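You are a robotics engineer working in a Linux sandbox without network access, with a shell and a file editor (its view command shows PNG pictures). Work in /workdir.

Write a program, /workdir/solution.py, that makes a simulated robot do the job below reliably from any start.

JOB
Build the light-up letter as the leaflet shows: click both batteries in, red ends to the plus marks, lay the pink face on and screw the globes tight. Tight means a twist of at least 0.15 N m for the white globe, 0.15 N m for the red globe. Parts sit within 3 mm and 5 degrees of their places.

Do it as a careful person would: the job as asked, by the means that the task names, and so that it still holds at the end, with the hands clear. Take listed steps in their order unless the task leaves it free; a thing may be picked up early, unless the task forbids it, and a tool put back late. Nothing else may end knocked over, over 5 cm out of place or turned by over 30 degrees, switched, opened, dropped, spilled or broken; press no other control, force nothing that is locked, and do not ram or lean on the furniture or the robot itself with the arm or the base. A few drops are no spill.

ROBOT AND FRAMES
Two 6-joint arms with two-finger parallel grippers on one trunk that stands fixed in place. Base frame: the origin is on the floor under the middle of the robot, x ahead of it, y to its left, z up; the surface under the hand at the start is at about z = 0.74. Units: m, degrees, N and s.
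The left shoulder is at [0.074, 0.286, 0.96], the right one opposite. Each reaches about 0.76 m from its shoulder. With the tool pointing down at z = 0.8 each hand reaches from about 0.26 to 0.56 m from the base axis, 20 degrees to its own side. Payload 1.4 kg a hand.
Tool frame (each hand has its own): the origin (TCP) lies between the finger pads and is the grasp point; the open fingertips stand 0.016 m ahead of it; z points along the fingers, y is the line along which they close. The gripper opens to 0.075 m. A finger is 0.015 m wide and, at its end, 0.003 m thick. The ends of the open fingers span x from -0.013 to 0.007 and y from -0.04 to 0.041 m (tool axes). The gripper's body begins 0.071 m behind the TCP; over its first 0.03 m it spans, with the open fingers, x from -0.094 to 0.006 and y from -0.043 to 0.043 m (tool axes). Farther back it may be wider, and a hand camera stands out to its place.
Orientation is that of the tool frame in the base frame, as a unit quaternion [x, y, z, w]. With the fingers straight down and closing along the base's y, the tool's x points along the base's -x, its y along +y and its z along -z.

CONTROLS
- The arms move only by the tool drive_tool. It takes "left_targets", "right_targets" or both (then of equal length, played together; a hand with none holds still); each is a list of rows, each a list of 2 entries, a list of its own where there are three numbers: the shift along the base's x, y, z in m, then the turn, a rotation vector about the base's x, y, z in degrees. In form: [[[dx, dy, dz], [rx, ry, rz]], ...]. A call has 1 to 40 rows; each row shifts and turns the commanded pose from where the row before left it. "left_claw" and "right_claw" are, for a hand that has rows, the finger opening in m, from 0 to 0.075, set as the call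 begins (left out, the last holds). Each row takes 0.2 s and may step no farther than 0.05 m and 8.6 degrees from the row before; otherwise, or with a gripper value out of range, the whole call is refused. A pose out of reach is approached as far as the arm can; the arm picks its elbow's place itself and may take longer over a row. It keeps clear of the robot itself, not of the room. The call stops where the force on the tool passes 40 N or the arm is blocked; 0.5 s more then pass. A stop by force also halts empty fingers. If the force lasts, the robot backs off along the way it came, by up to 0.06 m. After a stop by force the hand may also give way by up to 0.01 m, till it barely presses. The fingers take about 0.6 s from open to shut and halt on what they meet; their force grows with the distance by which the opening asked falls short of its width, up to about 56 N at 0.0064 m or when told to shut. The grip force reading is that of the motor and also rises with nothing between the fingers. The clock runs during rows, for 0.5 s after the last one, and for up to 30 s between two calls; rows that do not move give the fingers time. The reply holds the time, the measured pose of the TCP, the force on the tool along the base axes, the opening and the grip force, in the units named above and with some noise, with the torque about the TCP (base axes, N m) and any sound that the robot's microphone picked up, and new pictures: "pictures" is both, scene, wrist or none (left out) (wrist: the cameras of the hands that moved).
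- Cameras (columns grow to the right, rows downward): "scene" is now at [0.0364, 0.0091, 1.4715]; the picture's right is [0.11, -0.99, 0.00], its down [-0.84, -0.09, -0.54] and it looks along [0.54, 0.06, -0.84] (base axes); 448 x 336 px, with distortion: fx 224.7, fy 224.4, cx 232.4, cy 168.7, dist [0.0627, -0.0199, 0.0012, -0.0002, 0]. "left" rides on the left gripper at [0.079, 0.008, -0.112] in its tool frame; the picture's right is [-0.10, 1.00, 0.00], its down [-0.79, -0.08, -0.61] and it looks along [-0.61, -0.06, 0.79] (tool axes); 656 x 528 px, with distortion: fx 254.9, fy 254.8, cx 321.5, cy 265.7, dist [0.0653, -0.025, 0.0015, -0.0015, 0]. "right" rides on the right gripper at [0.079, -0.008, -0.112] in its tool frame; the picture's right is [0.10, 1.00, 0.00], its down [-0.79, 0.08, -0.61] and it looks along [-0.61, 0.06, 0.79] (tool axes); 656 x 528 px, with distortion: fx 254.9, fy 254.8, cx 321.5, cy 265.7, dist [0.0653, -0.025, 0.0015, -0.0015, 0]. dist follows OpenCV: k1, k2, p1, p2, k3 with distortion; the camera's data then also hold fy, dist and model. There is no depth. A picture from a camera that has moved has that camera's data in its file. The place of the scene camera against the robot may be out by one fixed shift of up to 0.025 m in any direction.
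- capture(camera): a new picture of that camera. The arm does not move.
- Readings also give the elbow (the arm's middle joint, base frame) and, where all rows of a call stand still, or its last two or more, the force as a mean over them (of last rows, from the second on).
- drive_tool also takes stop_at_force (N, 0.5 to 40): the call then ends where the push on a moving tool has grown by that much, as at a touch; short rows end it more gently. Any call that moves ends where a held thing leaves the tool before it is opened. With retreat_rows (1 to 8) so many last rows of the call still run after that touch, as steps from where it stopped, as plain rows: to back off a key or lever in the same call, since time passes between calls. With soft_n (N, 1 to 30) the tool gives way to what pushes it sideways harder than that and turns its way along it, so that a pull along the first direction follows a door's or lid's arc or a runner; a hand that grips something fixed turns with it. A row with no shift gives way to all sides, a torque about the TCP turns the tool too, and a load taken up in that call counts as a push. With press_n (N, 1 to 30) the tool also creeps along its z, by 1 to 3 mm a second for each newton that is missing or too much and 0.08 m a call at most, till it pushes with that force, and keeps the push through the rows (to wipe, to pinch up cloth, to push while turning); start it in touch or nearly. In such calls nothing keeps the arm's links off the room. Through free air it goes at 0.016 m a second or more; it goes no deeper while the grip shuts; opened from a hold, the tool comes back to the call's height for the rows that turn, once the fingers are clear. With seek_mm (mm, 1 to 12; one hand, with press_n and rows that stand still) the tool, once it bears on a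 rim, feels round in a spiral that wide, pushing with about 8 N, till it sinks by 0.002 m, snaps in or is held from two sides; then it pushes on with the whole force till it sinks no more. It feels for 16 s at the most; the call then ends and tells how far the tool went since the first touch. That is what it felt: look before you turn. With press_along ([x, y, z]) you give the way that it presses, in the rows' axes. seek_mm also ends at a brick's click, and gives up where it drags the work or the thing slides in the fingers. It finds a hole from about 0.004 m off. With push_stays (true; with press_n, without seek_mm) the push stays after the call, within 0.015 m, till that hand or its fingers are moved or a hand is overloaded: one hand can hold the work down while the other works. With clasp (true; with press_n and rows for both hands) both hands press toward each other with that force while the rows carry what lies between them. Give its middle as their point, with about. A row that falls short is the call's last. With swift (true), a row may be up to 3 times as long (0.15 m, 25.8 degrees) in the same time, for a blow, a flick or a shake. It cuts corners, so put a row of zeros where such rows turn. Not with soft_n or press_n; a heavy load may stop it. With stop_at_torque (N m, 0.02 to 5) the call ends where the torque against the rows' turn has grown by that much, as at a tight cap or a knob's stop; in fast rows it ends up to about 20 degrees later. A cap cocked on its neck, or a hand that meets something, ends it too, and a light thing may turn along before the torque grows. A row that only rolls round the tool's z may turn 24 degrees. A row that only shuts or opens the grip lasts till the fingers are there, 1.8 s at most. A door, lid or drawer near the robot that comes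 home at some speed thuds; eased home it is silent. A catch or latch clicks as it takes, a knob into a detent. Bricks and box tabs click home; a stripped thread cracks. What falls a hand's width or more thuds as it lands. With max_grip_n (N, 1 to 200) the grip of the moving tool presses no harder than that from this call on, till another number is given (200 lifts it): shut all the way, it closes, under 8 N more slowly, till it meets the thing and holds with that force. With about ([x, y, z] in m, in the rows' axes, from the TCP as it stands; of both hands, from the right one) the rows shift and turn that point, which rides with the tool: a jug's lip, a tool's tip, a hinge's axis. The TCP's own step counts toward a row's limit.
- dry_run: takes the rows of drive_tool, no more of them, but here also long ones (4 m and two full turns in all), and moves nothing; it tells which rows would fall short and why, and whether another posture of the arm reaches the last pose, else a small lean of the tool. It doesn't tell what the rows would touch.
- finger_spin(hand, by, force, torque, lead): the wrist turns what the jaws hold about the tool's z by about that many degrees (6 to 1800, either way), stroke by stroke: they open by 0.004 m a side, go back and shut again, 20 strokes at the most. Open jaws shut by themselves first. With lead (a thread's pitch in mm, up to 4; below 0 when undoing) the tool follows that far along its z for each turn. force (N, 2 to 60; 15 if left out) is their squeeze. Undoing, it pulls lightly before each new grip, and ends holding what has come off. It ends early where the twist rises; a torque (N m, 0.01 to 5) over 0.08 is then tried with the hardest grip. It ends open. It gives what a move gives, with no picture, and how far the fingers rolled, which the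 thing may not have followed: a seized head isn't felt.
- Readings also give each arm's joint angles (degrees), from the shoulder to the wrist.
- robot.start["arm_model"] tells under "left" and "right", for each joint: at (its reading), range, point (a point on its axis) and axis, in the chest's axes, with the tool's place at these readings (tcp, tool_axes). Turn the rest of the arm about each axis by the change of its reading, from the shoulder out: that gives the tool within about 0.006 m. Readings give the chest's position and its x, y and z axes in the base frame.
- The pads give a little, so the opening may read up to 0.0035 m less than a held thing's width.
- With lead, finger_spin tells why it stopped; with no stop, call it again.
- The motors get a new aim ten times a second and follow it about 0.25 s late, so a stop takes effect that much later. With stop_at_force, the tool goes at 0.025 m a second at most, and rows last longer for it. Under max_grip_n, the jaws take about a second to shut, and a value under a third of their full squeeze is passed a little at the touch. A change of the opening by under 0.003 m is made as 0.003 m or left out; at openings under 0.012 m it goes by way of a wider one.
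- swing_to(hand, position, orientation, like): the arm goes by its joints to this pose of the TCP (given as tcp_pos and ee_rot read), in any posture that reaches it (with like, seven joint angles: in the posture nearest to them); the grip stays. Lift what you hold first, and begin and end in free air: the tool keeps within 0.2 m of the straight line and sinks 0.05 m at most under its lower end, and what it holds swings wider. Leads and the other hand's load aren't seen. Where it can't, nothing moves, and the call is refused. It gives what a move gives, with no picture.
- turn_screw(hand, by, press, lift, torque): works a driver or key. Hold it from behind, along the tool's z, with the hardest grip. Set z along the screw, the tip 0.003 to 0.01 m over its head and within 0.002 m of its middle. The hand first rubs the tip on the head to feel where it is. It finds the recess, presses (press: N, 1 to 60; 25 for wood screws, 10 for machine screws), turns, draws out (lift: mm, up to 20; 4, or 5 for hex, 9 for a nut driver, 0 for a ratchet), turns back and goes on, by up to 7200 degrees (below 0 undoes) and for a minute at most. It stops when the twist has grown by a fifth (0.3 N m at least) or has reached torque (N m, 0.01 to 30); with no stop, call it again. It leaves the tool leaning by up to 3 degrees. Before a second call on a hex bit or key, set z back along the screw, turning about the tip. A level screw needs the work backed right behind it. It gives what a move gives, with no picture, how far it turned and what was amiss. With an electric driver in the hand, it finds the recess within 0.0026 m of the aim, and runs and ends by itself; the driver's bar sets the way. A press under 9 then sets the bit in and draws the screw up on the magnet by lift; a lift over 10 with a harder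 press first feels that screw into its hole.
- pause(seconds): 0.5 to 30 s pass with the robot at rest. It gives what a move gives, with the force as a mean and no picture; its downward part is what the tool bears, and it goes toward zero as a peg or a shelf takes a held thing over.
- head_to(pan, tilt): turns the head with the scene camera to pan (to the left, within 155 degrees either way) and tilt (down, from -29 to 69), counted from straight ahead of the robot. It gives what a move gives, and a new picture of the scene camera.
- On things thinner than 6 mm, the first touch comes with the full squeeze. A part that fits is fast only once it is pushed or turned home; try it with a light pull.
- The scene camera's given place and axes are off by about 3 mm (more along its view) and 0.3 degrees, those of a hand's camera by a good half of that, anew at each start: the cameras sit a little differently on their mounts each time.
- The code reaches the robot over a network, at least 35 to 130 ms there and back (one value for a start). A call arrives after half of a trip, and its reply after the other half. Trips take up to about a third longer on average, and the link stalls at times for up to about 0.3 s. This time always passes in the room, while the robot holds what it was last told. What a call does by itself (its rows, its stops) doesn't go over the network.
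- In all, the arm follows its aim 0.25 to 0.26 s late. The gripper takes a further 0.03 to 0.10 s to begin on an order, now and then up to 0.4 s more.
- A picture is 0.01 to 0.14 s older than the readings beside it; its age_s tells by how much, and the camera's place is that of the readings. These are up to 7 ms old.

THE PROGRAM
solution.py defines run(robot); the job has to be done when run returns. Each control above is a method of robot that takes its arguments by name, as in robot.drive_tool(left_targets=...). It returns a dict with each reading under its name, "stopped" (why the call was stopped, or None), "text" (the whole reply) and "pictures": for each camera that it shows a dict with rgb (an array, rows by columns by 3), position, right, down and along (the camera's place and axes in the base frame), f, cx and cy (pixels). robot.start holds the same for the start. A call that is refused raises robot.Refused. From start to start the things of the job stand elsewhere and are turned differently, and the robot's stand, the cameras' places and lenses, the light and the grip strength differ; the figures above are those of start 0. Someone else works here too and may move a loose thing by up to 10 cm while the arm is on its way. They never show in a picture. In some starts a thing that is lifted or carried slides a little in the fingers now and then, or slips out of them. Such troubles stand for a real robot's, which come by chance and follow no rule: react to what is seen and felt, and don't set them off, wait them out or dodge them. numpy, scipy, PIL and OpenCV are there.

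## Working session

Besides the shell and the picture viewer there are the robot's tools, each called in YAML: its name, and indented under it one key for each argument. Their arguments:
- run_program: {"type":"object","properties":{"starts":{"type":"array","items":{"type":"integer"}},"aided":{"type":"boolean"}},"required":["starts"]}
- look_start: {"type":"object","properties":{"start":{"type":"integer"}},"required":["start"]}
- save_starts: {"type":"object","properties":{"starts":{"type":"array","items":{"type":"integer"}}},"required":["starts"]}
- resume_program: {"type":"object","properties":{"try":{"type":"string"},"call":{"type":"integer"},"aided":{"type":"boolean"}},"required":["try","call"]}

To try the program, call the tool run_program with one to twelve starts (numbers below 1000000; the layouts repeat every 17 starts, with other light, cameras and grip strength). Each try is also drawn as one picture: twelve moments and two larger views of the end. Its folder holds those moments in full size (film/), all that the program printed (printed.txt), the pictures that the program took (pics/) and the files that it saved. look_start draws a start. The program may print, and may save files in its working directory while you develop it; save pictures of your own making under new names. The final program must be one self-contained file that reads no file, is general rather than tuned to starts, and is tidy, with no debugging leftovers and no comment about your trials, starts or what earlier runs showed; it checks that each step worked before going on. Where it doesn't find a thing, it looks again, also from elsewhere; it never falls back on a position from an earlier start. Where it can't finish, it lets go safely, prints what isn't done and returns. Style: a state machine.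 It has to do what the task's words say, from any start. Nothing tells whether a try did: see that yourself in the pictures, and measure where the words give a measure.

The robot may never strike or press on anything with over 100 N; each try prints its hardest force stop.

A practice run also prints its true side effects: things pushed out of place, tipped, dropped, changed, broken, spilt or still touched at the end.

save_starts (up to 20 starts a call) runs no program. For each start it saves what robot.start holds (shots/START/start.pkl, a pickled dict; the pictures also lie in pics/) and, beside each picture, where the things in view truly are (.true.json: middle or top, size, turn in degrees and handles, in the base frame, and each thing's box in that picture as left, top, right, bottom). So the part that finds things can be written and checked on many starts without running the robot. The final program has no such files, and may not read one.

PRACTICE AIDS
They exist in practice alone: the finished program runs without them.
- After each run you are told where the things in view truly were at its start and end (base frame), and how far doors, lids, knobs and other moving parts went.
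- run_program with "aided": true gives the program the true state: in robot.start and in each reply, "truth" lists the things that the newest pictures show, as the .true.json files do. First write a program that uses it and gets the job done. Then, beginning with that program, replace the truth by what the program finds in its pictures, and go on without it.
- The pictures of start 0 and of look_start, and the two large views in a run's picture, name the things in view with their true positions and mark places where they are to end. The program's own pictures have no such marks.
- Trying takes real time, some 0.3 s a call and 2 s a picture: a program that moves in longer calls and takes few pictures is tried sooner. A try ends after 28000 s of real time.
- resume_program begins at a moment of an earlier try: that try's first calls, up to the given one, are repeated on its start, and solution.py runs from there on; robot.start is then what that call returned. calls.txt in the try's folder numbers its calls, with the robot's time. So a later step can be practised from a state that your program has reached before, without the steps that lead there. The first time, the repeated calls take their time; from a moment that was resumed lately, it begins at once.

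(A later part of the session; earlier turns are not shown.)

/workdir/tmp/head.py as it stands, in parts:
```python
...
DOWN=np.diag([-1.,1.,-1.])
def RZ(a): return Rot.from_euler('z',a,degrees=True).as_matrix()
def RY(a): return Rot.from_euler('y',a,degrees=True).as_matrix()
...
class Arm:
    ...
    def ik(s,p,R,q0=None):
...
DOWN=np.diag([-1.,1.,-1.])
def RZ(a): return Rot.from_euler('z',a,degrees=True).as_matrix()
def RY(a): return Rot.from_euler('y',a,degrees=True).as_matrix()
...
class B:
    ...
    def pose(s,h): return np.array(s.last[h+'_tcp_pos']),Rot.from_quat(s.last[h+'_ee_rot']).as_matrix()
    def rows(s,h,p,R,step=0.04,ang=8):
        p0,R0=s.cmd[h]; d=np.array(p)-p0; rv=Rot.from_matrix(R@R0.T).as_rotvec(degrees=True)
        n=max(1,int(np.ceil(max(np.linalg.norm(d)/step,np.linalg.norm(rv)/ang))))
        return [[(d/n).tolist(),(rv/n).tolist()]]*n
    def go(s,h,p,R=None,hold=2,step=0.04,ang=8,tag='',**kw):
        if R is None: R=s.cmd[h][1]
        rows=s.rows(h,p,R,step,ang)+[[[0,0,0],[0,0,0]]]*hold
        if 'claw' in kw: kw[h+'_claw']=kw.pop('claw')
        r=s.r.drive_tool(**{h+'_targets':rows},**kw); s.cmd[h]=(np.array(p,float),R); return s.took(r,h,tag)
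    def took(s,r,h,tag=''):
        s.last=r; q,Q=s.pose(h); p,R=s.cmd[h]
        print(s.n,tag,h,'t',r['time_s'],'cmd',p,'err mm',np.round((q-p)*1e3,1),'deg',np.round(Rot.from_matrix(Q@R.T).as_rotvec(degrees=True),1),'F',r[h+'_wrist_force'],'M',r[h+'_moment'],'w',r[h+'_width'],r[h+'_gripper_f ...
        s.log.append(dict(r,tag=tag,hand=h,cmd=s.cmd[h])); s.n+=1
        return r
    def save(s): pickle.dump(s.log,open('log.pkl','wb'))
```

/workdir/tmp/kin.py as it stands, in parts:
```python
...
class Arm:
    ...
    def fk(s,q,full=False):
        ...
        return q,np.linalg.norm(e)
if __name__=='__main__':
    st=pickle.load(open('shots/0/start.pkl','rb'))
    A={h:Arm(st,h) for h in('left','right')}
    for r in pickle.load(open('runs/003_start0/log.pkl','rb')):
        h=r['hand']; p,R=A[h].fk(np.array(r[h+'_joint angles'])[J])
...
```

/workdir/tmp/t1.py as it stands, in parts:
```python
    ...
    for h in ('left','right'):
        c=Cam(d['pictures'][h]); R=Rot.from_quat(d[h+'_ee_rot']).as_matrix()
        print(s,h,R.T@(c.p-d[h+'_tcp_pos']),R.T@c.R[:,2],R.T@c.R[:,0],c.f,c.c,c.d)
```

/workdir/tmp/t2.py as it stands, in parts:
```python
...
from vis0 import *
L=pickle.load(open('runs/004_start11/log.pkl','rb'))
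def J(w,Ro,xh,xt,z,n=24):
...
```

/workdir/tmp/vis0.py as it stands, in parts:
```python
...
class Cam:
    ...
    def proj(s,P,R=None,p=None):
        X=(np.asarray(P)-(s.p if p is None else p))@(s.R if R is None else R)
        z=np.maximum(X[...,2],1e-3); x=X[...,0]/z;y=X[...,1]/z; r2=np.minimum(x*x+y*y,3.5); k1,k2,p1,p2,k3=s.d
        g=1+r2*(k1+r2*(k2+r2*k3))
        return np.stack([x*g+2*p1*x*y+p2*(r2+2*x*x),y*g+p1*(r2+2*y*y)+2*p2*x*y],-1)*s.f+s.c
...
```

View /workdir/tmp/a.png

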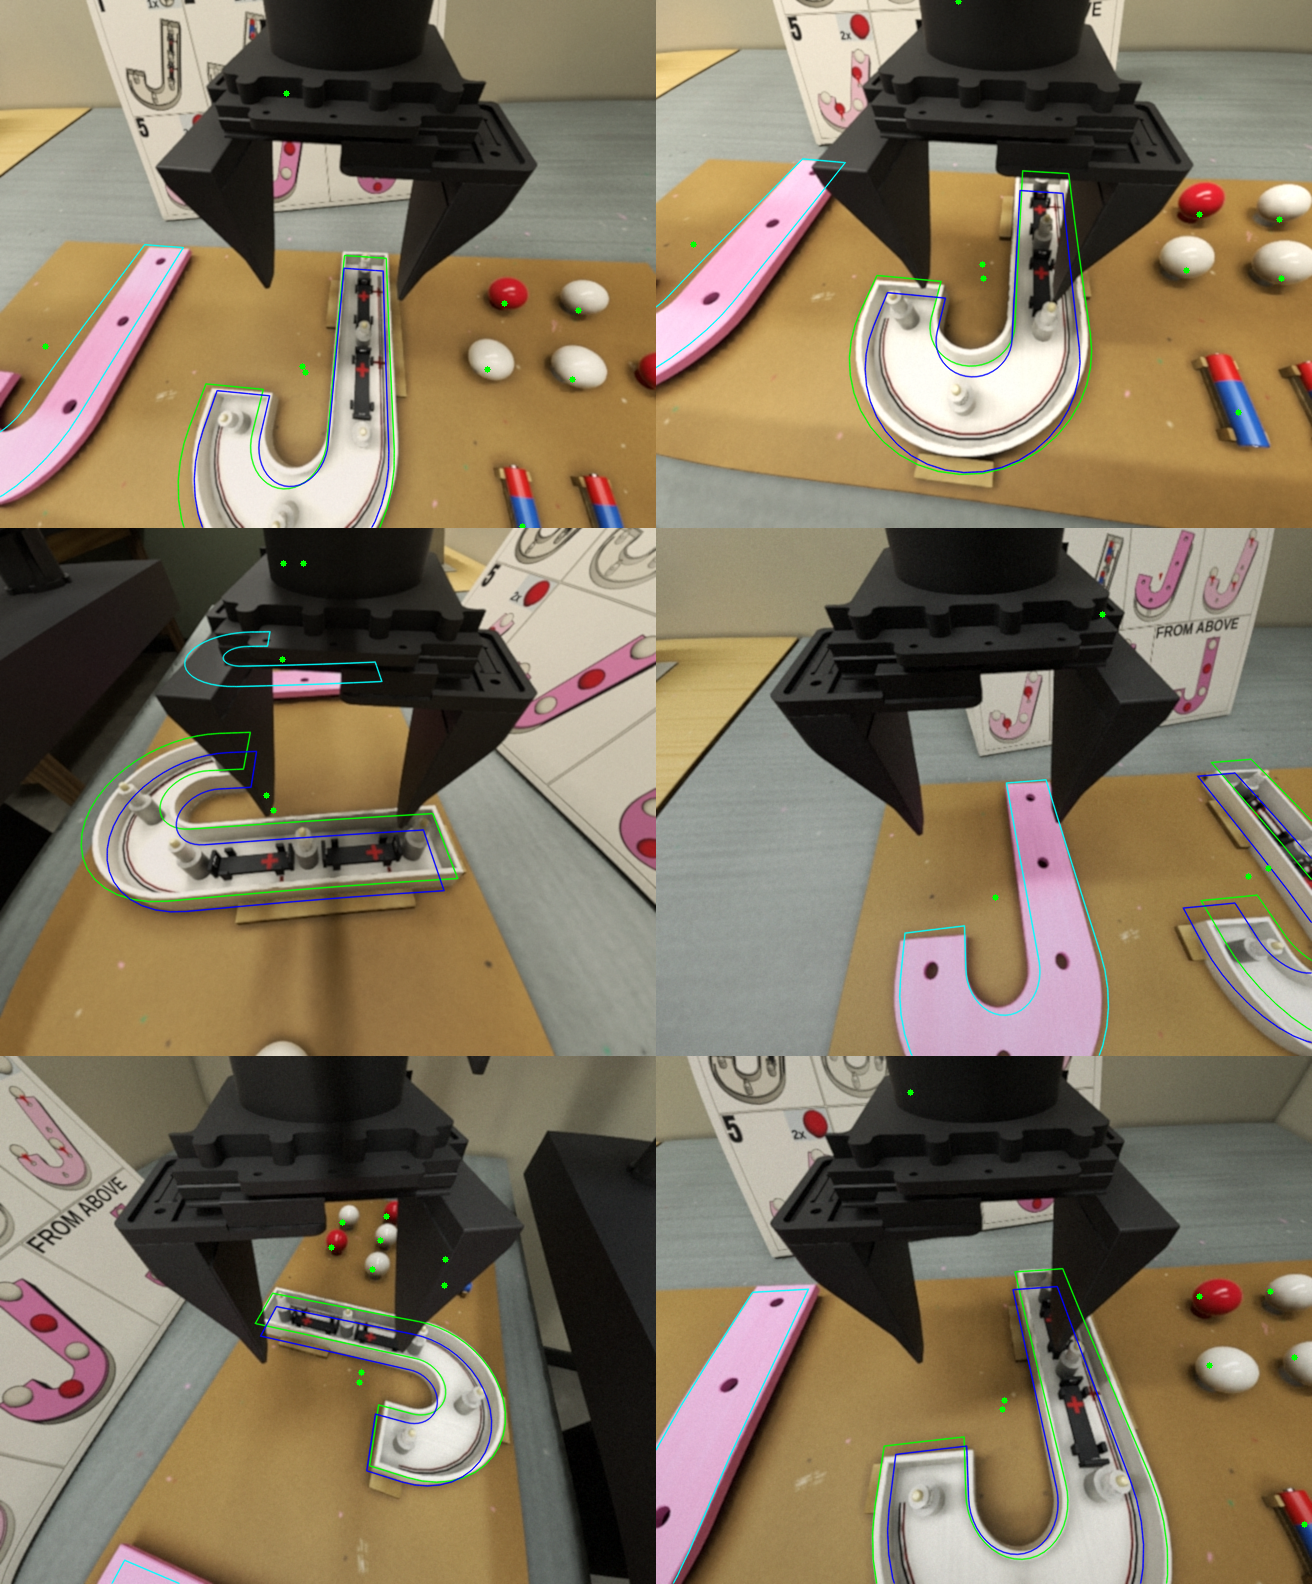

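```bash
cd /workdir; cat > tmp/cal.py <<'E'
import sys; sys.path.insert(0,'tmp')
from vis0 import *
from scipy.ndimage import gaussian_filter1d, map_coordinates
from scipy.optimize import least_squares
Z0=0.749
TH=dict(Ro=.079,Ri=.029,xc=-.052,xt=.131,xh=-.025,zr=.773,t=.0024,
 fRo=.079,fRi=.029,fxc=-.052,fxt=.131,fxh=-.025,fz=.768,fzb=.759,fx=0.,
 h0=.108,h1=.033,h2=-.043,h3=-.106,h4=-.047,hy=.054,hr=.0045,
 gr=.0155,gz=.771,gx=.016,bx0=-.149,bx1=.151,by=.38,
 px0=.008,px1=.084,py=-.054,pz=.755,pl=.006,pw=.0012,bw=.007,bc0=-.004,bc1=.071,z0=.749)
def line(a,b,n,m=.06):
    s=np.linspace(m,1-m,n)[:,None]; a=np.array(a);b=np.array(b)
    return a+(b-a)*s,np.tile((b-a)/np.linalg.norm(b-a),(n,1))
def arc(c,r,a0,a1,n):
    a=np.radians(a0+(a1-a0)*(np.arange(n)+.5)/n)
    return np.array(c)+r*np.c_[np.cos(a),np.sin(a),0*a],np.sign(a1-a0)*np.c_[-np.sin(a),np.cos(a),0*a]
def cat(L): return np.vstack([a for a,b in L]),np.vstack([b for a,b in L])
def J(Ro,Ri,xc,xt,xh,z):  # counter-clockwise
    return cat([line([xc,-Ro,z],[xt,-Ro,z],45,.015),line([xt,-Ro,z],[xt,-Ri,z],12),line([xt,-Ri,z],[xc,-Ri,z],45,.015),arc([xc,0,z],Ri,-90,-270,24),
      line([xc,Ri,z],[xh,Ri,z],6),line([xh,Ri,z],[xh,Ro,z],12),line([xh,Ro,z],[xc,Ro,z],6),arc([xc,0,z],Ro,90,270,60)])
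def sphere(c,r,eye,n=36):
    v=c-eye; d=np.linalg.norm(v); v=v/d; a=np.cross(v,[0,1,0.01]); a/=np.linalg.norm(a); b=np.cross(a,v)
    t=np.arange(n)*2*np.pi/n; cc=c-v*r*r/d; rr=r*np.sqrt(1-r*r/d/d)
    return cc+rr*(np.outer(np.cos(t),a)+np.outer(np.sin(t),b)),np.outer(-np.sin(t),a)+np.outer(np.cos(t),b)
GL=[(0,-.165,0),(0,-.235,0),(0,-.305,1),(.07,-.2,1),(.07,-.27,0)]
def holes(t): return [(t['h0'],-t['hy']),(t['h1'],-t['hy']),(t['h2'],-t['hy']),(t['h3'],0),(t['h4'],t['hy'])]
def model(t,eye):
    G=[]
    def add(name,PT,col,ok=None): G.append((name,PT[0],PT[1],np.array(col,float),np.ones(len(PT[0]),bool) if ok is None else ok))
    def facing(P,T,m=.25):
        n=np.cross(T,[0,0,1]); v=eye-P; return (n*v).sum(1)/np.linalg.norm(v,axis=1)
    a=J(t['Ro'],t['Ri'],t['xc'],t['xt'],t['xh'],t['zr']); add('rim',a,(0,0,1),np.abs(facing(*a))>.08)
    k=t['t']; a=J(t['Ro']-k,t['Ri']+k,t['xc'],t['xt']-k,t['xh']-k,t['zr']); add('rimin',a,(-.33,-.33,-.33),facing(*a)<-.2)
    a=J(t['Ro'],t['Ri'],t['xc'],t['xt'],t['xh'],t['z0']); P=a[0]
    chock=((P[:,1]<-.07)&(P[:,0]>-.025)&(P[:,0]<.095))|((P[:,0]<-.12))|((P[:,0]>.04)&(P[:,1]>-.03))|(P[:,1]>.072)|(P[:,0]>.13)
    add('foot',a,(-.3,0,1),(facing(*a)>.25)&~chock)
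    o=np.array([t['fx'],.255,0])
    a=J(t['fRo'],t['fRi'],t['fxc'],t['fxt'],t['fxh'],t['fz']); a=(a[0]+o,a[1]); f=facing(*a); add('face',a,(0,0,1),f<0); add('facen',a,(0,.6,.4),f>.3)
    a=J(t['fRo'],t['fRi'],t['fxc'],t['fxt'],t['fxh'],t['fzb']); a=(a[0]+o,a[1]); add('faceb',a,(0,-.5,1),facing(*a)>.3)
    add('hole',cat([arc(o+[x,y,t['fz']],t['hr'],360,0,14) for x,y in holes(t)]),(0,.5,.5))
    for x,y,red in GL:
        c=np.array([x+t['gx'],y,t['gz']]); a=sphere(c,t['gr'],eye); add('globe',a,(.4,-1,0) if red else (-.3,0,1),a[0][:,2]>t['gz']-.004)
    x0,x1,y=t['bx0'],t['bx1'],t['by']; z=t['z0']
    a=cat([line([x0,-y,z],[x1,-y,z],20),line([x1,-y,z],[x1,y,z],50),line([x1,y,z],[x0,y,z],20),line([x0,y,z],[x0,-y,z],50)]); add('board',a,(.6,0,-.8),facing(*a)<-.05)
    for x in (t['px0'],t['px1']):
        l,w=t['pl'],t['pw']; c=np.array([x,t['py'],t['pz']]); L=[]
        for q in range(4):
            R=Rot.from_euler('z',90*q,degrees=True).as_matrix()
            L+=[line(c+R@[w,-w,0],c+R@[l,-w,0],2,.35),line(c+R@[l,w,0],c+R@[w,w,0],2,.35),line(c+R@[l,-w,0],c+R@[l,w,0],1,.5)]
        add('plus',cat(L),(1,-1,0))
    for x in (t['bc0'],t['bc1']):
        y,z,w=t['py'],t['pz'],t['bw']
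        a=cat([line([x-.012,y-w,z],[x+.012,y-w,z],8),line([x+.012,y+w,z],[x-.012,y+w,z],8)]); add('bed',a,(-.33,-.33,-.33),facing(*a)<0.05)
    return G
def heights(t):
    H=np.zeros((400,900),np.float32); f=lambda P:np.round((P[:,1::-1]+[.45,.2])*1000*8).astype(np.int32)
    k=t['t']; cv2.fillPoly(H,[f(J(t['Ro'],t['Ri'],t['xc'],t['xt'],t['xh'],0)[0])],t['zr'],8,3)
    cv2.fillPoly(H,[f(J(t['Ro']-k,t['Ri']+k,t['xc'],t['xt']-k,t['xh']-k,0)[0])],Z0+.002,8,3)
    for x,y in holes(t):
        for r,z in((.0085,t['zr']),(.0055,.793),(.003,.799)): cv2.fillPoly(H,[f(arc([x,y,0],r,0,360,20)[0])],z,8,3)
    for x,y,red in GL:
        for r,z in((.015,.776),(.012,.783),(.007,.786)): cv2.fillPoly(H,[f(arc([x+t['gx'],y,0],r,0,360,20)[0])],z,8,3)
    return H
def visible(P,eye,H):
    v=eye-P; v/=np.linalg.norm(v,axis=1)[:,None]; X=P[:,None]+v[:,None]*np.arange(.004,.12,.001)[:,None]
    i=np.clip(np.round((X[...,0]+.2)*1000).astype(int),0,399); j=np.clip(np.round((X[...,1]+.45)*1000).astype(int),0,899)
    return ~(H[i,j]>X[...,2]+.0003).any(1)
def gripmask(rgb):
    d=(cv2.GaussianBlur(rgb,(0,0),1).max(2)<70).astype(np.uint8); d[:215]=0; d[:,:95]=0; d[:,565:]=0; d[400:,130:530]=1
    d=cv2.morphologyEx(d,cv2.MORPH_CLOSE,np.ones((3,3)))
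    n,l=cv2.connectedComponents(d); return cv2.dilate((l==l[500,330]).astype(np.uint8),np.ones((9,9)))>0
def search(c,img,P,T,col,L,mask):
    u=c.proj(P); tt=c.proj(P+T*2e-4)-u; tt/=np.linalg.norm(tt,axis=1)[:,None]+1e-12; n=np.c_[tt[:,1],-tt[:,0]]  # towards the inside
    s=np.arange(-L-3,L+3.01,.5); X=(u[:,None]+n[:,None]*s[:,None]).astype(np.float32)
    pr=sum(cv2.remap(img,X+(tt*k)[:,None].astype(np.float32),None,cv2.INTER_CUBIC) for k in(-1,0,1))/3
    g=gaussian_filter1d((pr*col[:,None]).sum(2),1.2,axis=1,order=1)*2
    bad=cv2.remap(mask.astype(np.float32),X,None,cv2.INTER_NEAREST,borderValue=1)>0
    sc=g*np.exp(-.5*(s/L)**2); sc[:,:6]=0; sc[:,-6:]=0; sc[bad]=0
    pk=np.zeros_like(bad); pk[:,1:-1]=(g[:,1:-1]>=g[:,:-2])&(g[:,1:-1]>g[:,2:]); sc*=pk
    k=np.clip(sc.argmax(1),1,len(s)-2); i=np.arange(len(P)); a,b,d=g[i,k-1],g[i,k],g[i,k+1]
    off=s[k]+.25*(a-d)/np.minimum(a-2*b+d,-1e-6)
    ok=(sc[i,k]>3)&~bad[:,len(s)//2]&(((P-c.p)@c.R[:,2])>.02)
    return u+n*off[:,None],n,ok
def flat(G):
    return np.vstack([g[1] for g in G]),np.vstack([g[2] for g in G]),np.vstack([np.tile(g[3],(len(g[1]),1)) for g in G]),np.concatenate([g[4] for g in G]),np.concatenate([[g[0]]*len(g[1]) for g in G])
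def moved(c,d): return Rot.from_rotvec(d[:3]).as_matrix()@c.R,c.p+d[3:]
def track(c,t,H,Ls=(22,14,8,5,3,2)):
    for L in Ls:
        P,T,col,ok,nm=flat(model(t,c.p)); vis=visible(P,c.p,H); ok&=vis|(nm=='globe')
        if L>8: ok&=np.isin(nm,['rim','face','board','globe','foot'])
        m,n,good=search(c,c.img,P,T,col,L,c.mask); ok&=good
        def res(d):
            R,p=moved(c,d); return np.r_[((c.proj(P[ok],R,p)-m[ok])*n[ok]).sum(1),d[:3]/.05,d[3:]/.01]
        o=least_squares(res,np.zeros(6),loss='cauchy',f_scale=max(.4,L/8),x_scale=[.01]*3+[.002]*3); c.R,c.p=moved(c,o.x)
    c.m,c.n,c.ok,c.nm=m,n,ok,nm; c.r=o.fun[:-6]
def load(run,origin,ks=None):
    out=[]
    for k,r in enumerate(pickle.load(open(f'runs/{run}/log.pkl','rb'))):
        h=r['hand']
        if h not in r['pictures'] or (ks and k not in ks): continue
        c=Cam(r['pictures'][h],np.array(origin)); c.R0,c.p0=c.R.copy(),c.p.copy(); c.img=c.rgb.astype(np.float32); c.mask=gripmask(c.rgb)
        c.k=k;c.h=h;c.q=np.array(r[h+'_joint angles'])[[0,1,3,4,5,6]]; c.tcp=np.array(r[h+'_tcp_pos'])-origin; c.rec=r; out.append(c)
    return out
def draw(c,t,sc=1):
    im=cv2.resize(c.rgb,None,fx=sc,fy=sc,interpolation=cv2.INTER_CUBIC); P=flat(model(t,c.p))[0][c.ok]
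    for u,r in zip(c.proj(P),c.r): cv2.circle(im,tuple((((u+.5)*sc-.5)*16).astype(int)),16,(0,255,0) if abs(r)<1 else (255,0,0),-1,cv2.LINE_AA,4)
    im=im[::-1,::-1,::-1].copy(); cv2.putText(im,str(c.k),(5,25),0,.8,(0,255,0),2); return im
if __name__=='__main__':
    C=load('004_start11',[.346,.01,0],[2,3,4,5,6,7,14,15,17,20,21,24,25,27,28])+load('003_start0',[.496,.01,0],[7,8,10,11,13,14,15,16,17])
    t=dict(TH); fixed=['gx','z0','fx']; keys=[k for k in t if k not in fixed]
    for it in range(5):
        H=heights(t)
        for c in C: track(c,t,H,(22,14,8,5,3) if it<2 else (5,3,2))
        # Gauss-Newton on shape and poses
        for gn in range(3):
            N=len(keys); A=np.eye(N)/.01**2; b=np.zeros(N); keep=[]
            for c in C:
                f=lambda tt,d:((c.proj(flat(model(tt,c.p))[0][c.ok],*moved(c,d))-c.m[c.ok])*c.n[c.ok]).sum(1)
                r=f(t,np.zeros(6)); w=1/(1+(r/(1.5 if it<2 else .5))**2)
                Js=np.array([(f({**t,k:t[k]+1e-5},np.zeros(6))-r)/1e-5 for k in keys]).T; Jp=np.array([(f(t,e*1e-5)-r)/1e-5 for e in np.eye(6)]).T
                Hi=np.linalg.inv(Jp.T@(Jp*w[:,None])+np.eye(6)*1e3); X=Js.T@(Jp*w[:,None])
                A+=Js.T@(Js*w[:,None])-X@Hi@X.T; b+=Js.T@(w*r)-X@Hi@Jp.T@(w*r); keep.append((Hi,X,Jp.T@(w*r))); c.r=r
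            d=-np.linalg.solve(A,b)
            for k,v in zip(keys,d): t[k]+=v
            for c,(Hi,X,g) in zip(C,keep): c.R,c.p=moved(c,-Hi@(g+X.T@d))
        print(it,{k:round(float(v)*1e3,2) for k,v in t.items()})
    for c in C:
        print(c.k,c.h,c.ok.sum(),np.median(np.abs(c.r)).round(2),(np.abs(c.r)<1).mean().round(2),(c.p-c.p0)*1e3,Rot.from_matrix(c.R@c.R0.T).as_rotvec(degrees=True),c.q)
    for nm in np.unique(C[0].nm):
        r=np.concatenate([c.r[c.nm[c.ok]==nm] for c in C]); print(nm,len(r),np.median(r).round(2),np.median(np.abs(r)).round(2))
    ims=[draw(c,t) for c in C]
    cv2.imwrite('tmp/a.png',np.vstack([np.hstack([ims[i],ims[j]]) for i,j in ((0,3),(5,9))]))
    pickle.dump((t,[(c.k,c.h,c.R,c.p) for c in C]),open('tmp/cal.pkl','wb'))
E
time python3 tmp/cal.py
```

```text
0 {'Ro': 78.77, 'Ri': 27.15, 'xc': -52.24, 'xt': 131.36, 'xh': -27.38, 'zr': 774.09, 't': 3.47, 'fRo': 79.34, 'fRi': 24.98, 'fxc': -51.27, 'fxt': 131.23, 'fxh': -29.43, 'fz': 767.49, 'fzb': 759.54, 'fx': 0.0, 'h0': 108.91, 'h1': 29.34, 'h2': -46.04, 'h3': -104.39, 'h4': -51.58, 'hy': 52.58, 'hr': 4.8, 'gr': 16.51, 'gz': 770.54, 'gx': 16.0, 'bx0': -149.28, 'bx1': 150.48, 'by': 380.29, 'px0': 4.21, 'px1': 81.6, 'py': -52.99, 'pz': 756.05, 'pl': 4.68, 'pw': 2.18, 'bw': 6.81, 'bc0': -16.1, 'bc1': 60.35, 'z0': 749.0}
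1 {'Ro': 79.17, 'Ri': 25.0, 'xc': -51.09, 'xt': 131.21, 'xh': -28.87, 'zr': 774.1, 't': 3.76, 'fRo': 79.19, 'fRi': 24.76, 'fxc': -50.91, 'fxt': 131.15, 'fxh': -29.2, 'fz': 766.98, 'fzb': 759.06, 'fx': 0.0, 'h0': 108.9, 'h1': 28.98, 'h2': -45.01, 'h3': -103.08, 'h4': -51.35, 'hy': 52.09, 'hr': 5.23, 'gr': 16.7, 'gz': 770.05, 'gx': 16.0, 'bx0': -148.66, 'bx1': 149.99, 'by': 379.58, 'px0': 3.27, 'px1': 80.44, 'py': -52.17, 'pz': 756.19, 'pl': 5.08, 'pw': 2.1, 'bw': 6.67, 'bc0': -18.01, 'bc1': 61.76, 'z0': 749.0}
2 {'Ro': 79.16, 'Ri': 24.85, 'xc': -50.98, 'xt': 131.16, 'xh': -28.91, 'zr': 774.22, 't': 3.77, 'fRo': 79.2, 'fRi': 24.67, 'fxc': -50.96, 'fxt': 131.19, 'fxh': -29.18, 'fz': 767.01, 'fzb': 759.07, 'fx': 0.0, 'h0': 108.94, 'h1': 28.99, 'h2': -44.54, 'h3': -103.03, 'h4': -51.34, 'hy': 52.06, 'hr': 5.26, 'gr': 16.76, 'gz': 770.14, 'gx': 16.0, 'bx0': -148.74, 'bx1': 150.09, 'by': 379.7, 'px0': 3.92, 'px1': 80.26, 'py': -52.09, 'pz': 756.32, 'pl': 5.91, 'pw': 1.87, 'bw': 6.65, 'bc0': -18.09, 'bc1': 61.44, 'z0': 749.0}
3 {'Ro': 79.15, 'Ri': 24.84, 'xc': -50.98, 'xt': 131.16, 'xh': -28.9, 'zr': 774.22, 't': 3.77, 'fRo': 79.2, 'fRi': 24.66, 'fxc': -50.97, 'fxt': 131.18, 'fxh': -29.16, 'fz': 767.01, 'fzb': 759.07, 'fx': 0.0, 'h0': 108.94, 'h1': 28.98, 'h2': -44.48, 'h3': -103.03, 'h4': -51.33, 'hy': 52.04, 'hr': 5.27, 'gr': 16.77, 'gz': 770.13, 'gx': 16.0, 'bx0': -148.74, 'bx1': 150.09, 'by': 379.7, 'px0': 4.08, 'px1': 80.21, 'py': -52.09, 'pz': 756.32, 'pl': 6.07, 'pw': 1.85, 'bw': 6.66, 'bc0': -18.16, 'bc1': 61.34, 'z0': 749.0}
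4 {'Ro': 79.15, 'Ri': 24.84, 'xc': -50.97, 'xt': 131.16, 'xh': -28.9, 'zr': 774.22, 't': 3.78, 'fRo': 79.2, 'fRi': 24.66, 'fxc': -50.97, 'fxt': 131.19, 'fxh': -29.16, 'fz': 767.01, 'fzb': 759.07, 'fx': 0.0, 'h0': 108.95, 'h1': 28.99, 'h2': -44.57, 'h3': -103.02, 'h4': -51.33, 'hy': 52.04, 'hr': 5.27, 'gr': 16.77, 'gz': 770.13, 'gx': 16.0, 'bx0': -148.74, 'bx1': 150.09, 'by': 379.7, 'px0': 4.15, 'px1': 80.2, 'py': -52.09, 'pz': 756.32, 'pl': 6.09, 'pw': 1.85, 'bw': 6.66, 'bc0': -18.18, 'bc1': 61.27, 'z0': 749.0}
2 right 601 0.1 0.99 [-1.7675 -5.4232  2.6534] [ 2.115   1.1093 -0.5152] [39.  40.2 67.9 71.4 89.6 39. ]
3 right 471 0.14 0.99 [-2.8316 -5.3672  3.0438] [ 2.1678  1.0051 -0.3218] [35.3 44.  77.5 58.3 89.6 35.4]
4 right 273 0.14 0.98 [-2.9461 -6.2286  2.2929] [ 2.1934  0.9292 -0.1179] [32.2 52.1 62.5 60.7 92.4 31.9]
5 right 405 0.15 0.99 [-1.9645 -5.4135  2.7671] [ 1.6631  1.397  -0.5186] [46.5 38.3 88.8 53.6 90.1 46.2]
6 right 392 0.2 0.98 [-0.2723 -8.8312 -4.9418] [ 2.2962  1.2677 -0.3369] [ 41.   47.6  71.4  60.8  90.  -39. ]
7 right 497 0.26 0.97 [  1.3044 -10.2147  -4.6624] [1.8809 1.2632 0.0912] [ 43.3  45.8  74.4  48.   81.5 -35.7]
14 right 284 0.12 1.0 [-0.172  -3.1691  6.7909] [ 2.0598  1.2175 -0.4733] [34.1 33.  97.7 49.9 89.9 94.1]
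15 right 316 0.16 0.96 [-4.5837 -4.5193  2.3873] [ 2.6559 -0.1797 -0.3331] [ 13.3  27.2 109.   44.2  90.1  13.4]
17 right 325 0.17 0.96 [-3.4107 -5.4899  2.6233] [ 2.5058  0.2053 -0.4991] [ 23.   21.3 123.   35.3  90.3  23. ]
20 left 382 0.11 0.98 [ 2.612  -2.0718  0.4421] [-0.5935  0.5494  2.3029] [  5.5  17.9 101.7  60.6  90.2   5.3]
21 left 162 0.12 0.99 [ 3.1188 -2.7038  0.679 ] [-0.6089  0.6279  2.1778] [  5.4  25.2 111.   43.6  90.2   5.3]
24 left 457 0.18 0.99 [-1.821   0.1348 -2.3961] [0.376  0.7631 2.2088] [ 42.5  36.1  75.1  68.2  90.3 -27.1]
25 left 414 0.17 0.99 [-2.1873  3.1041 -2.9555] [0.4965 1.252  2.1087] [ 44.1  49.1  65.5  57.3  84.4 -34.9]
27 left 471 0.15 0.98 [ 3.7812 -1.4041 -2.1642] [0.5126 0.7236 1.9511] [39.3 43.1 77.  59.5 89.8 39.1]
28 left 474 0.17 0.97 [ 2.3005 -3.0162 -1.2761] [-1.1375  0.0912  2.1191] [ -9.9   4.1 107.7  68.3  90.7  -9.5]
7 left 328 0.11 0.98 [ 5.2816 -4.9923 -0.9218] [0.9138 0.9739 1.3167] [ 4.1 52.8 50.1 76.4 90.2  4.2]
8 left 286 0.14 1.0 [ 5.4009 -2.8969 -1.211 ] [0.9298 1.063  1.4717] [ 4.7 36.7 93.3 50.3 90.2  4.7]
10 right 398 0.15 0.96 [  6.1241 -10.1117   4.0125] [0.1985 1.9628 3.6275] [ 9.3 55.4 52.2 71.7 89.8  9.2]
11 right 285 0.15 0.97 [  6.1807 -10.6803   4.6585] [-0.0939  2.188   3.6402] [16.3 43.  88.5 49.4 89.7 16.2]
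13 right 131 0.64 0.67 [ 18.5491   8.2271 -12.6209] [2.6722 3.3515 1.9544] [26.7 65.3 25.7 82.1 89.5 26.6]
14 right 111 0.5 0.65 [ 36.8597   2.7021 -11.9962] [1.5953 7.8308 6.2814] [26.3 67.4 26.5 78.9 89.8 26.1]
15 right 593 0.23 0.99 [18.3718 -5.7071 11.1526] [ 0.6541 -0.4044  3.6505] [29.4 48.2 64.9 70.2 89.8 29.2]
16 right 457 0.15 0.97 [  8.1151 -11.8061   3.0599] [-1.3668  1.8098  3.6666] [38.8 33.4 85.4 60.7 89.7 38.6]
17 right 454 0.15 0.99 [15.9666 -3.0762  0.9909] [-1.1198  1.9376  3.8834] [ 38.2  39.3  76.   64.5  89.5 -41.7]
bed 230 -0.08 0.16
board 879 -0.04 0.13
face 981 0.02 0.15
faceb 371 0.0 0.08
facen 454 0.1 0.14
foot 466 -0.1 0.15
globe 969 0.01 0.3
hole 469 0.07 0.19
plus 357 0.07 0.31
rim 2614 0.07 0.14
rimin 1177 -0.07 0.17
real	0m42.014s
user	0m52.554s
sys	0m0.635s
```

View /workdir/tmp/a.png

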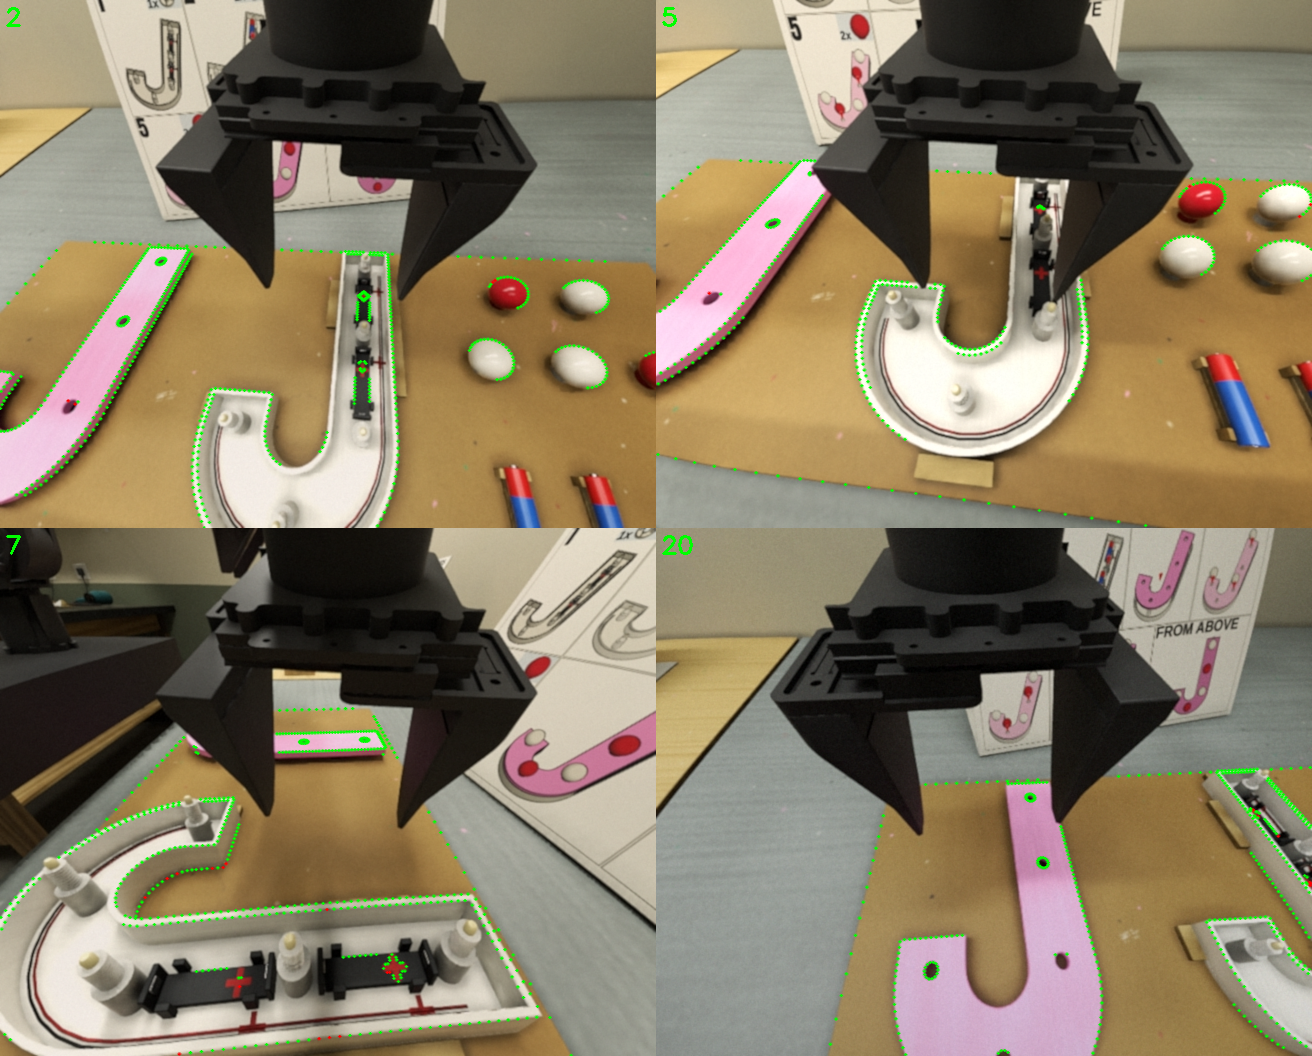

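```bash
cd /workdir; cat > tmp/cal2.py <<'E'
import sys; sys.path.insert(0,'tmp')
from cal import *
from kin import Arm
t=pickle.load(open('tmp/cal.pkl','rb'))[0]; t.update(h2=-.051,px0=0.0,bc0=-.011,bc1=.069)
H=heights(t)
C=load('004_start11',[.346,.01,0]); st=pickle.load(open('shots/11/start.pkl','rb'))
for c in C:
    try: track(c,t,H)
    except Exception as e: c.ok=np.zeros(1,bool); c.r=np.ones(1)*9
for h in ('right','left'):
    A=Arm(st,h); S=[c for c in C if c.h==h and c.ok.sum()>100 and (np.abs(c.r)<1).mean()>.85]
    def pred(c,x):
        p,R,Jm,P,Ax=A.fk(c.q,True); Rt=Rot.from_quat(c.rec[h+'_ee_rot']).as_matrix()
        dq=x[:6].copy()
        # gravity sag
        m=np.array([0,1.0,1.0,.4,.3,.8]); cen=np.array([P[0],(P[1]+P[2])/2,(P[2]+P[3])/2,P[4],P[5],(P[5]+p)/2])
        tq=np.array([sum(m[k]*np.cross(cen[k]-P[j],[0,0,-9.8])@Ax[j] for k in range(j,6)) for j in range(6)])
        dq+=x[12:18]*tq
        w=Jm[3:]@dq; v=Jm[:3]@dq+np.cross(w,c.p0-c.tcp)
        return w+Rt@x[6:9], v+Rt@x[9:12]+x[18:21]
    def res(x,sg):
        o=[]
        for c in S:
            w,v=pred(c,x); o+=[(Rot.from_matrix(c.R@c.R0.T).as_rotvec()-w)/np.radians(.15),(c.p-c.p0-v)/.0005]
        return np.r_[np.concatenate(o),x/sg]
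    for name,sg in (('offsets',np.r_[[.05]*6,[.003]*3,[.003]*3,[1e-7]*6,[1e-6]*3]),('+sag',np.r_[[.05]*6,[.003]*3,[.003]*3,[.02]*6,[1e-6]*3]),('+sag+shift',np.r_[[.05]*6,[.003]*3,[.003]*3,[.02]*6,[.01]*3])):
        o=least_squares(res,np.zeros(21),args=(sg,),x_scale=sg); x=o.x; r=o.fun[:-21].reshape(-1,6)*np.r_[[.15]*3,[.5]*3]
        print(h,name,len(S),'dq',np.degrees(x[:6]).round(2),'mount',np.degrees(x[6:9]).round(2),(x[9:12]*1e3).round(1),'sag',np.degrees(x[12:18]).round(2),(x[18:]*1e3).round(1),'rms',r.std(0).round(2))
    for c,e in zip(S,r): print('  ',c.k,e.round(2),c.q, 'tcp err',((c.p+c.R@c.R0.T@(c.tcp-c.p0)-c.tcp)*1e3).round(1))
E
python3 tmp/cal2.py
```

```text
right offsets 15 dq [-1.05 -0.37  1.25 -1.04 -2.5  -0.79] mount [-0.06 -0.27  0.  ] [ 3.3 -0.4 -3.1] sag [-0.  0.  0.  0.  0.  0.] [-0. -0.  0.] rms [0.16 0.23 0.21 1.13 0.61 0.96]
right +sag 15 dq [-1.06 -1.41  0.64 -0.94 -2.54 -0.79] mount [-0.03 -0.23  0.  ] [ 3.3 -0.4 -1.9] sag [0.   0.09 0.13 0.18 0.41 0.03] [-0. -0.  0.] rms [0.13 0.12 0.22 0.97 0.58 0.73]
right +sag+shift 15 dq [-0.89 -1.02  0.41 -0.75 -2.59 -0.62] mount [ 0.06 -0.18 -0.01] [ 3.5  0.1 -1.5] sag [-0.    0.09  0.04  0.27  0.38  0.01] [-0.9 -2.8  0.2] rms [0.13 0.08 0.21 0.49 0.69 0.62]
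   1 [ 0.27 -0.13 -0.03  0.33  0.94  0.63] [  0.1   3.  108.6  68.6  90.    0.2] tcp err [-3.   2.   2.4]
   2 [ 0.02 -0.07 -0.28 -0.17  0.22 -0.23] [39.  40.2 67.9 71.4 89.6 39. ] tcp err [-3.9 -2.   1.5]
   3 [-0.02 -0.04 -0.07 -0.72  0.63  0.38] [35.3 44.  77.5 58.3 89.6 35.4] tcp err [-4.8 -1.5  2. ]
   4 [ 0.07 -0.12 -0.06 -0.71  0.38  0.82] [32.2 52.1 62.5 60.7 92.4 31.9] tcp err [-4.6 -2.4  1.2]
   5 [-0.3  -0.01 -0.24 -0.1  -0.14 -1.14] [46.5 38.3 88.8 53.6 90.1 46.2] tcp err [-4.7 -2.8  1.1]
   6 [-0.01 -0.15 -0.07 -0.77  0.98 -0.8 ] [ 41.   47.6  71.4  60.8  90.  -39. ] tcp err [-2.2 -4.4 -1.9]
   7 [-0.18 -0.14 -0.14  0.28 -0.67 -0.4 ] [ 43.3  45.8  74.4  48.   81.5 -35.7] tcp err [-0.8 -7.3 -1.4]
   8 [-0.17 -0.18  0.24 -0.13  0.43 -0.34] [ 40.7  34.4  98.3  15.   66.2 -32.5] tcp err [-2.7 -7.6 -0.6]
   9 [-0.16 -0.07  0.44  0.52  0.06 -0.35] [ 34.2  24.5 120.7  -8.8  63.3 -25.1] tcp err [-4.2 -7.4 -0.1]
   10 [-0.02 -0.1   0.09  0.72 -1.23  0.97] [34.8 38.2 92.1  9.1 92.9  3.6] tcp err [-4.1 -7.6 -1.5]
   12 [-0.08 -0.13  0.28 -0.1  -1.02 -0.54] [ 40.2  28.7 110.2   4.3 116.9  31. ] tcp err [-5.4 -4.  -3.6]
   14 [-0.06  0.16 -0.19  0.45 -0.35  0.28] [34.1 33.  97.7 49.9 89.9 94.1] tcp err [-3.1  0.6  3.6]
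   15 [ 0.08 -0.08 -0.06 -0.27  0.72  0.92] [ 13.3  27.2 109.   44.2  90.1  13.4] tcp err [-4.3  0.3  3.1]
   17 [-0.03 -0.02 -0.26  0.82 -0.94 -0.  ] [ 23.   21.3 123.   35.3  90.3  23. ] tcp err [-3.7 -1.3  2.7]
   18 [-0.15 -0.1   0.24 -0.14 -0.04 -0.2 ] [ 27.7   1.  148.1   8.1  70.5 -37.9] tcp err [-4.  -3.7  1.9]
left offsets 9 dq [-0.71  0.7  -0.38  0.58 -0.33  1.45] mount [ 0.26 -0.18  0.01] [-1.7 -1.5 -0.1] sag [-0.  0.  0.  0.  0.  0.] [0. 0. 0.] rms [0.36 0.18 0.14 0.66 0.54 0.77]
left +sag 9 dq [-0.66  0.36 -2.13  0.48 -0.43  1.49] mount [ 0.15 -0.13  0.01] [-1.6 -1.  -0. ] sag [-0.    0.03  0.39  0.3   0.23  0.06] [ 0.  0. -0.] rms [0.32 0.18 0.14 0.39 0.46 0.67]
left +sag+shift 9 dq [-0.23 -0.78 -0.21  0.45 -0.43  1.89] mount [ 0.1  -0.07  0.  ] [-1.7 -0.8  0.4] sag [-0.    0.1   0.1   0.31  0.27  0.04] [ 3.2  1.9 -0.7] rms [0.29 0.12 0.13 0.22 0.49 0.59]
   20 [-0.13 -0.02  0.17 -0.12  0.17  0.79] [  5.5  17.9 101.7  60.6  90.2   5.3] tcp err [ 1.8 -0.2 -0.2]
   21 [-0.14  0.08  0.06  0.33 -0.43  0.9 ] [  5.4  25.2 111.   43.6  90.2   5.3] tcp err [ 2.1 -0.9 -0.1]
   22 [-0.33  0.07  0.05 -0.38  0.12 -0.24] [ 11.2  12.4 131.   20.1  64.9 -54.5] tcp err [-2.4  0.2  0.2]
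   23 [-0.11 -0.03 -0.14  0.08  0.61 -0.03] [  7.9   6.9 154.3 -30.8  95.9   4.9] tcp err [ 1.   0.3 -1.3]
   24 [ 0.25 -0.25  0.09 -0.11 -0.68 -0.18] [ 42.5  36.1  75.1  68.2  90.3 -27.1] tcp err [-0.4  1.7 -3.2]
   25 [ 0.17 -0.24  0.09  0.36  0.86  0.44] [ 44.1  49.1  65.5  57.3  84.4 -34.9] tcp err [-0.8  4.3 -4. ]
   26 [ 0.32 -0.2  -0.2   0.01 -0.5  -0.05] [ 41.1  27.1 106.1  23.3  71.8 -34.8] tcp err [-2.4  3.1 -3.1]
   27 [ 0.35 -0.17 -0.17 -0.16 -0.29 -0.66] [39.3 43.1 77.  59.5 89.8 39.1] tcp err [ 2.6  2.3 -3.2]
   28 [-0.55 -0.19 -0.01 -0.01  0.13 -0.97] [ -9.9   4.1 107.7  68.3  90.7  -9.5] tcp err [ 2.3 -2.3 -1.3]
```

```bash
cd /workdir; cat tmp/head.py > solution.py; cat >> solution.py <<'E'
def run(robot):
    b=B(robot); A={h:Arm(robot.start,h) for h in('left','right')}
    b.go('left',[0.45,0.3,0.95],RY(-55)@DOWN); b.go('right',[0.45,-0.3,0.95],RY(-55)@DOWN)
    Z=[[[0,0,0],[0,0,0]]]*4
    for w in (0.075,0.054,0.033,0.014,0.0):
        r=robot.drive_tool(left_targets=Z,right_targets=Z,left_claw=w,right_claw=w,pictures='wrist'); b.took(r,'right','w%g'%w)
    h='right'; R=RZ(20)@RY(-25)@DOWN; p=np.array([0.52,-0.1,0.86])
    def rep(tag):
        qc=A[h].ik(*b.cmd[h])[0]; qm=A[h].ik(*b.pose(h))[0]
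        print('#',tag,'pos',np.round((b.pose(h)[0]-b.cmd[h][0])*1e3,1),'dq',np.round(qm-qc,2),'q',np.round(qm,2),'F',b.last[h+'_wrist_force'],b.last[h+'_moment'])
    b.go(h,p,R,claw=0.075); rep('arrive')
    b.took(robot.pause(seconds=2),h); rep('pause')
    for ax in range(3):
        for s in (1,1,1,1,2,2,-1,-1,-1,-1,-2,-2):
            p=p+np.eye(3)[ax]*s*1e-3; b.go(h,p,R,hold=0); rep('ax%d %d'%(ax,s))
    rng=np.random.default_rng(0)
    for amp,n in ((1.5,8),(1.0,8),(1.0,14),(2,14)):
      for k in range(3):
        p=np.array([0.52,-0.1,0.86])+rng.normal(size=3)*0.015; b.go(h,p,R,hold=0); rep('move')
        q=A[h].ik(p,R)[0]; rows=[]; P0,R0=p,R
        for i in range(n+1):
            d=amp*(1-i/n)*(-1)**i*np.array([1,1,-1,1,1,1.])
            P1,R1=A[h].fk(q+d) if i<n else (p,R)
            rows.append([(P1-P0).tolist(),Rot.from_matrix(R1@R0.T).as_rotvec(degrees=True).tolist()]); P0,R0=P1,R1
        b.took(robot.drive_tool(right_targets=rows),h); rep('dither %g %d'%(amp,n))
    for k in range(4):
        p=np.array([0.52,-0.1,0.86])+rng.normal(size=3)*0.015; b.go(h,p,R,hold=0,step=0.003); rep('slow')
    b.save()
E
```

```text
(no output)
```

run_program:
  starts: [11]

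```text
start 11: the program ran to its end; ended at 106 s after 73 calls; force stops 0; side effects: none; picture: runs/005_start11/film.png
truly, at the start (base frame, m): marquee letter face middle [0.346, 0.265, 0.763], turned 0.0 degrees; battery middle [0.262, -0.155, 0.76], turned 0.0 degrees; battery middle [0.262, -0.21, 0.76], turned 0.0 degrees; white globe middle [0.362, -0.155, 0.768], turned -90.0 degrees; red globe middle [0.362, -0.295, 0.768], turned -90.0 degrees; white globe middle [0.362, -0.225, 0.768], turned -90.0 degrees; red globe middle [0.432, -0.19, 0.768], turned -90.0 degrees; white globe middle [0.432, -0.26, 0.768], turned -90.0 degrees; marquee letter shell middle [0.346, 0.01, 0.773], turned 0.0 degrees; marquee letter work board middle [0.347, 0.01, 0.75], turned -90.0 degrees; marquee letter leaflet middle [0.679, 0.08, 0.873], turned -80.0 degrees
truly, at the end (base frame, m): marquee letter face middle [0.346, 0.265, 0.763], turned 0.0 degrees; battery middle [0.262, -0.155, 0.76], turned 0.0 degrees; battery middle [0.262, -0.21, 0.76], turned 0.0 degrees; white globe middle [0.362, -0.155, 0.768], turned -90.0 degrees; red globe middle [0.362, -0.295, 0.768], turned -90.0 degrees; white globe middle [0.362, -0.225, 0.768], turned -90.0 degrees; red globe middle [0.432, -0.19, 0.768], turned -90.0 degrees; white globe middle [0.432, -0.26, 0.768], turned -90.0 degrees; marquee letter leaflet middle [0.679, 0.08, 0.873], turned -80.0 degrees; marquee letter shell middle [0.346, 0.01, 0.773], turned 0.0 degrees; marquee letter work board middle [0.347, 0.01, 0.75], turned -90.0 degrees
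16 -0.1  -0.45] q [23.87 37.84 82.13 34.62 91.64  3.29] F [0.7, 0.5, 0.5] [-0.04, 0.07, 0.0]
66  right t 89.7 cmd [ 0.5049 -0.1031  0.8576] err mm [-0.5 -0.4 -0.5] deg [-0.1  0.1  0.2] F [0.2, 0.0, 2.0] M [0.01, 0.05, -0.01] w 0.0746 0.0 J [24.1, 38.3, 0.0, 82.4, 34.5, 91.7, 3.5] None
# dither 2 14 pos [-0.5 -0.4 -0.5] dq [-0.    0.02  0.05  0.06 -0.01 -0.18] q [24.13 38.3  82.37 34.53 91.73  3.56] F [0.2, 0.0, 2.0] [0.01, 0.05, -0.01]
67  right t 90.5 cmd [ 0.5281 -0.0968  0.8653] err mm [-0.6  0.7  1.3] deg [ 0.1 -0.3  0.1] F [-7.3, -3.2, -0.4] M [0.06, -0.11, 0.0] w 0.0746 0.1 J [23.8, 43.0, 0.0, 72.2, 39.5, 91.6, 3.3] None
# move pos [-0.6  0.7  1.3] dq [ 0.12 -0.46  0.58 -0.45  0.06  0.03] q [23.8  42.98 72.29 39.45 91.62  3.38] F [-7.3, -3.2, -0.4] [0.06, -0.11, 0.0]
68  right t 94.1 cmd [ 0.5281 -0.0968  0.8653] err mm [ 0.3 -0.9  0.3] deg [-0.2 -0.1  0. ] F [-0.9, -0.6, 0.2] M [-0.01, -0.01, 0.01] w 0.0746 0.1 J [23.6, 43.3, 0.0, 71.9, 39.7, 91.7, 3.2] None
# dither 2 14 pos [ 0.3 -0.9  0.3] dq [-0.04 -0.1   0.13 -0.09  0.16 -0.14] q [23.65 43.34 71.83 39.81 91.72  3.2 ] F [-0.9, -0.6, 0.2] [-0.01, -0.01, 0.01]
69  right t 96.2 cmd [ 0.5102 -0.1019  0.8718] err mm [ 0.2 -2.5 -3.4] deg [-0.3  0.4  0.1] F [7.4, 3.6, -0.4] M [-0.01, 0.0, 0.02] w 0.0746 0.0 J [23.8, 39.1, 0.0, 78.2, 38.2, 91.7, 3.3] None
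# slow pos [ 0.2 -2.5 -3.4] dq [-0.26  0.46 -0.12  0.16 -0.08 -0.4 ] q [23.73 39.09 78.28 38.18 91.6   3.22] F [7.4, 3.6, -0.4] [-0.01, 0.0, 0.02]
70  right t 99.4 cmd [ 0.5424 -0.1189  0.8827] err mm [0.3 1.  1. ] deg [-0.1 -0.5  0. ] F [-3.0, -0.2, 0.2] M [-0.01, -0.03, -0.05] w 0.0746 0.1 J [20.8, 43.6, 0.0, 67.2, 43.7, 90.7, 0.7] None
# slow pos [0.3 1.  1. ] dq [ 0.19 -0.29  0.38 -0.49  0.32  0.05] q [20.81 43.67 67.17 43.76 90.58  0.61] F [-3.0, -0.2, 0.2] [-0.01, -0.03, -0.05]
71  right t 102.4 cmd [ 0.5402 -0.0883  0.864 ] err mm [-1.1 -1.8  0.5] deg [-0.1  0.4  0.2] F [-2.0, -1.6, 0.3] M [0.02, 0.06, 0.06] w 0.0746 0.0 J [23.8, 47.1, 0.0, 65.5, 42.8, 91.4, 3.3] None
# slow pos [-1.1 -1.8  0.5] dq [-0.19 -0.12  0.    0.46 -0.24 -0.29] q [23.84 47.17 65.25 42.98 91.46  3.36] F [-2.0, -1.6, 0.3] [0.02, 0.06, 0.06]
72  right t 105.6 cmd [ 0.5153 -0.0781  0.8894] err mm [ 2.3  1.3 -3.1] deg [0.1 0.  0.3] F [3.3, -0.2, 0.5] M [0.03, -0.01, 0.0] w 0.0746 0.1 J [26.3, 42.3, 0.0, 69.0, 43.9, 92.4, 5.5] None
# slow pos [ 2.3  1.3 -3.1] dq [-0.03  0.77 -0.59 -0.21 -0.23 -0.28] q [26.33 42.26 68.89 43.95 92.45  5.49] F [3.3, -0.2, 0.5] [0.03, -0.01, 0.0]
```

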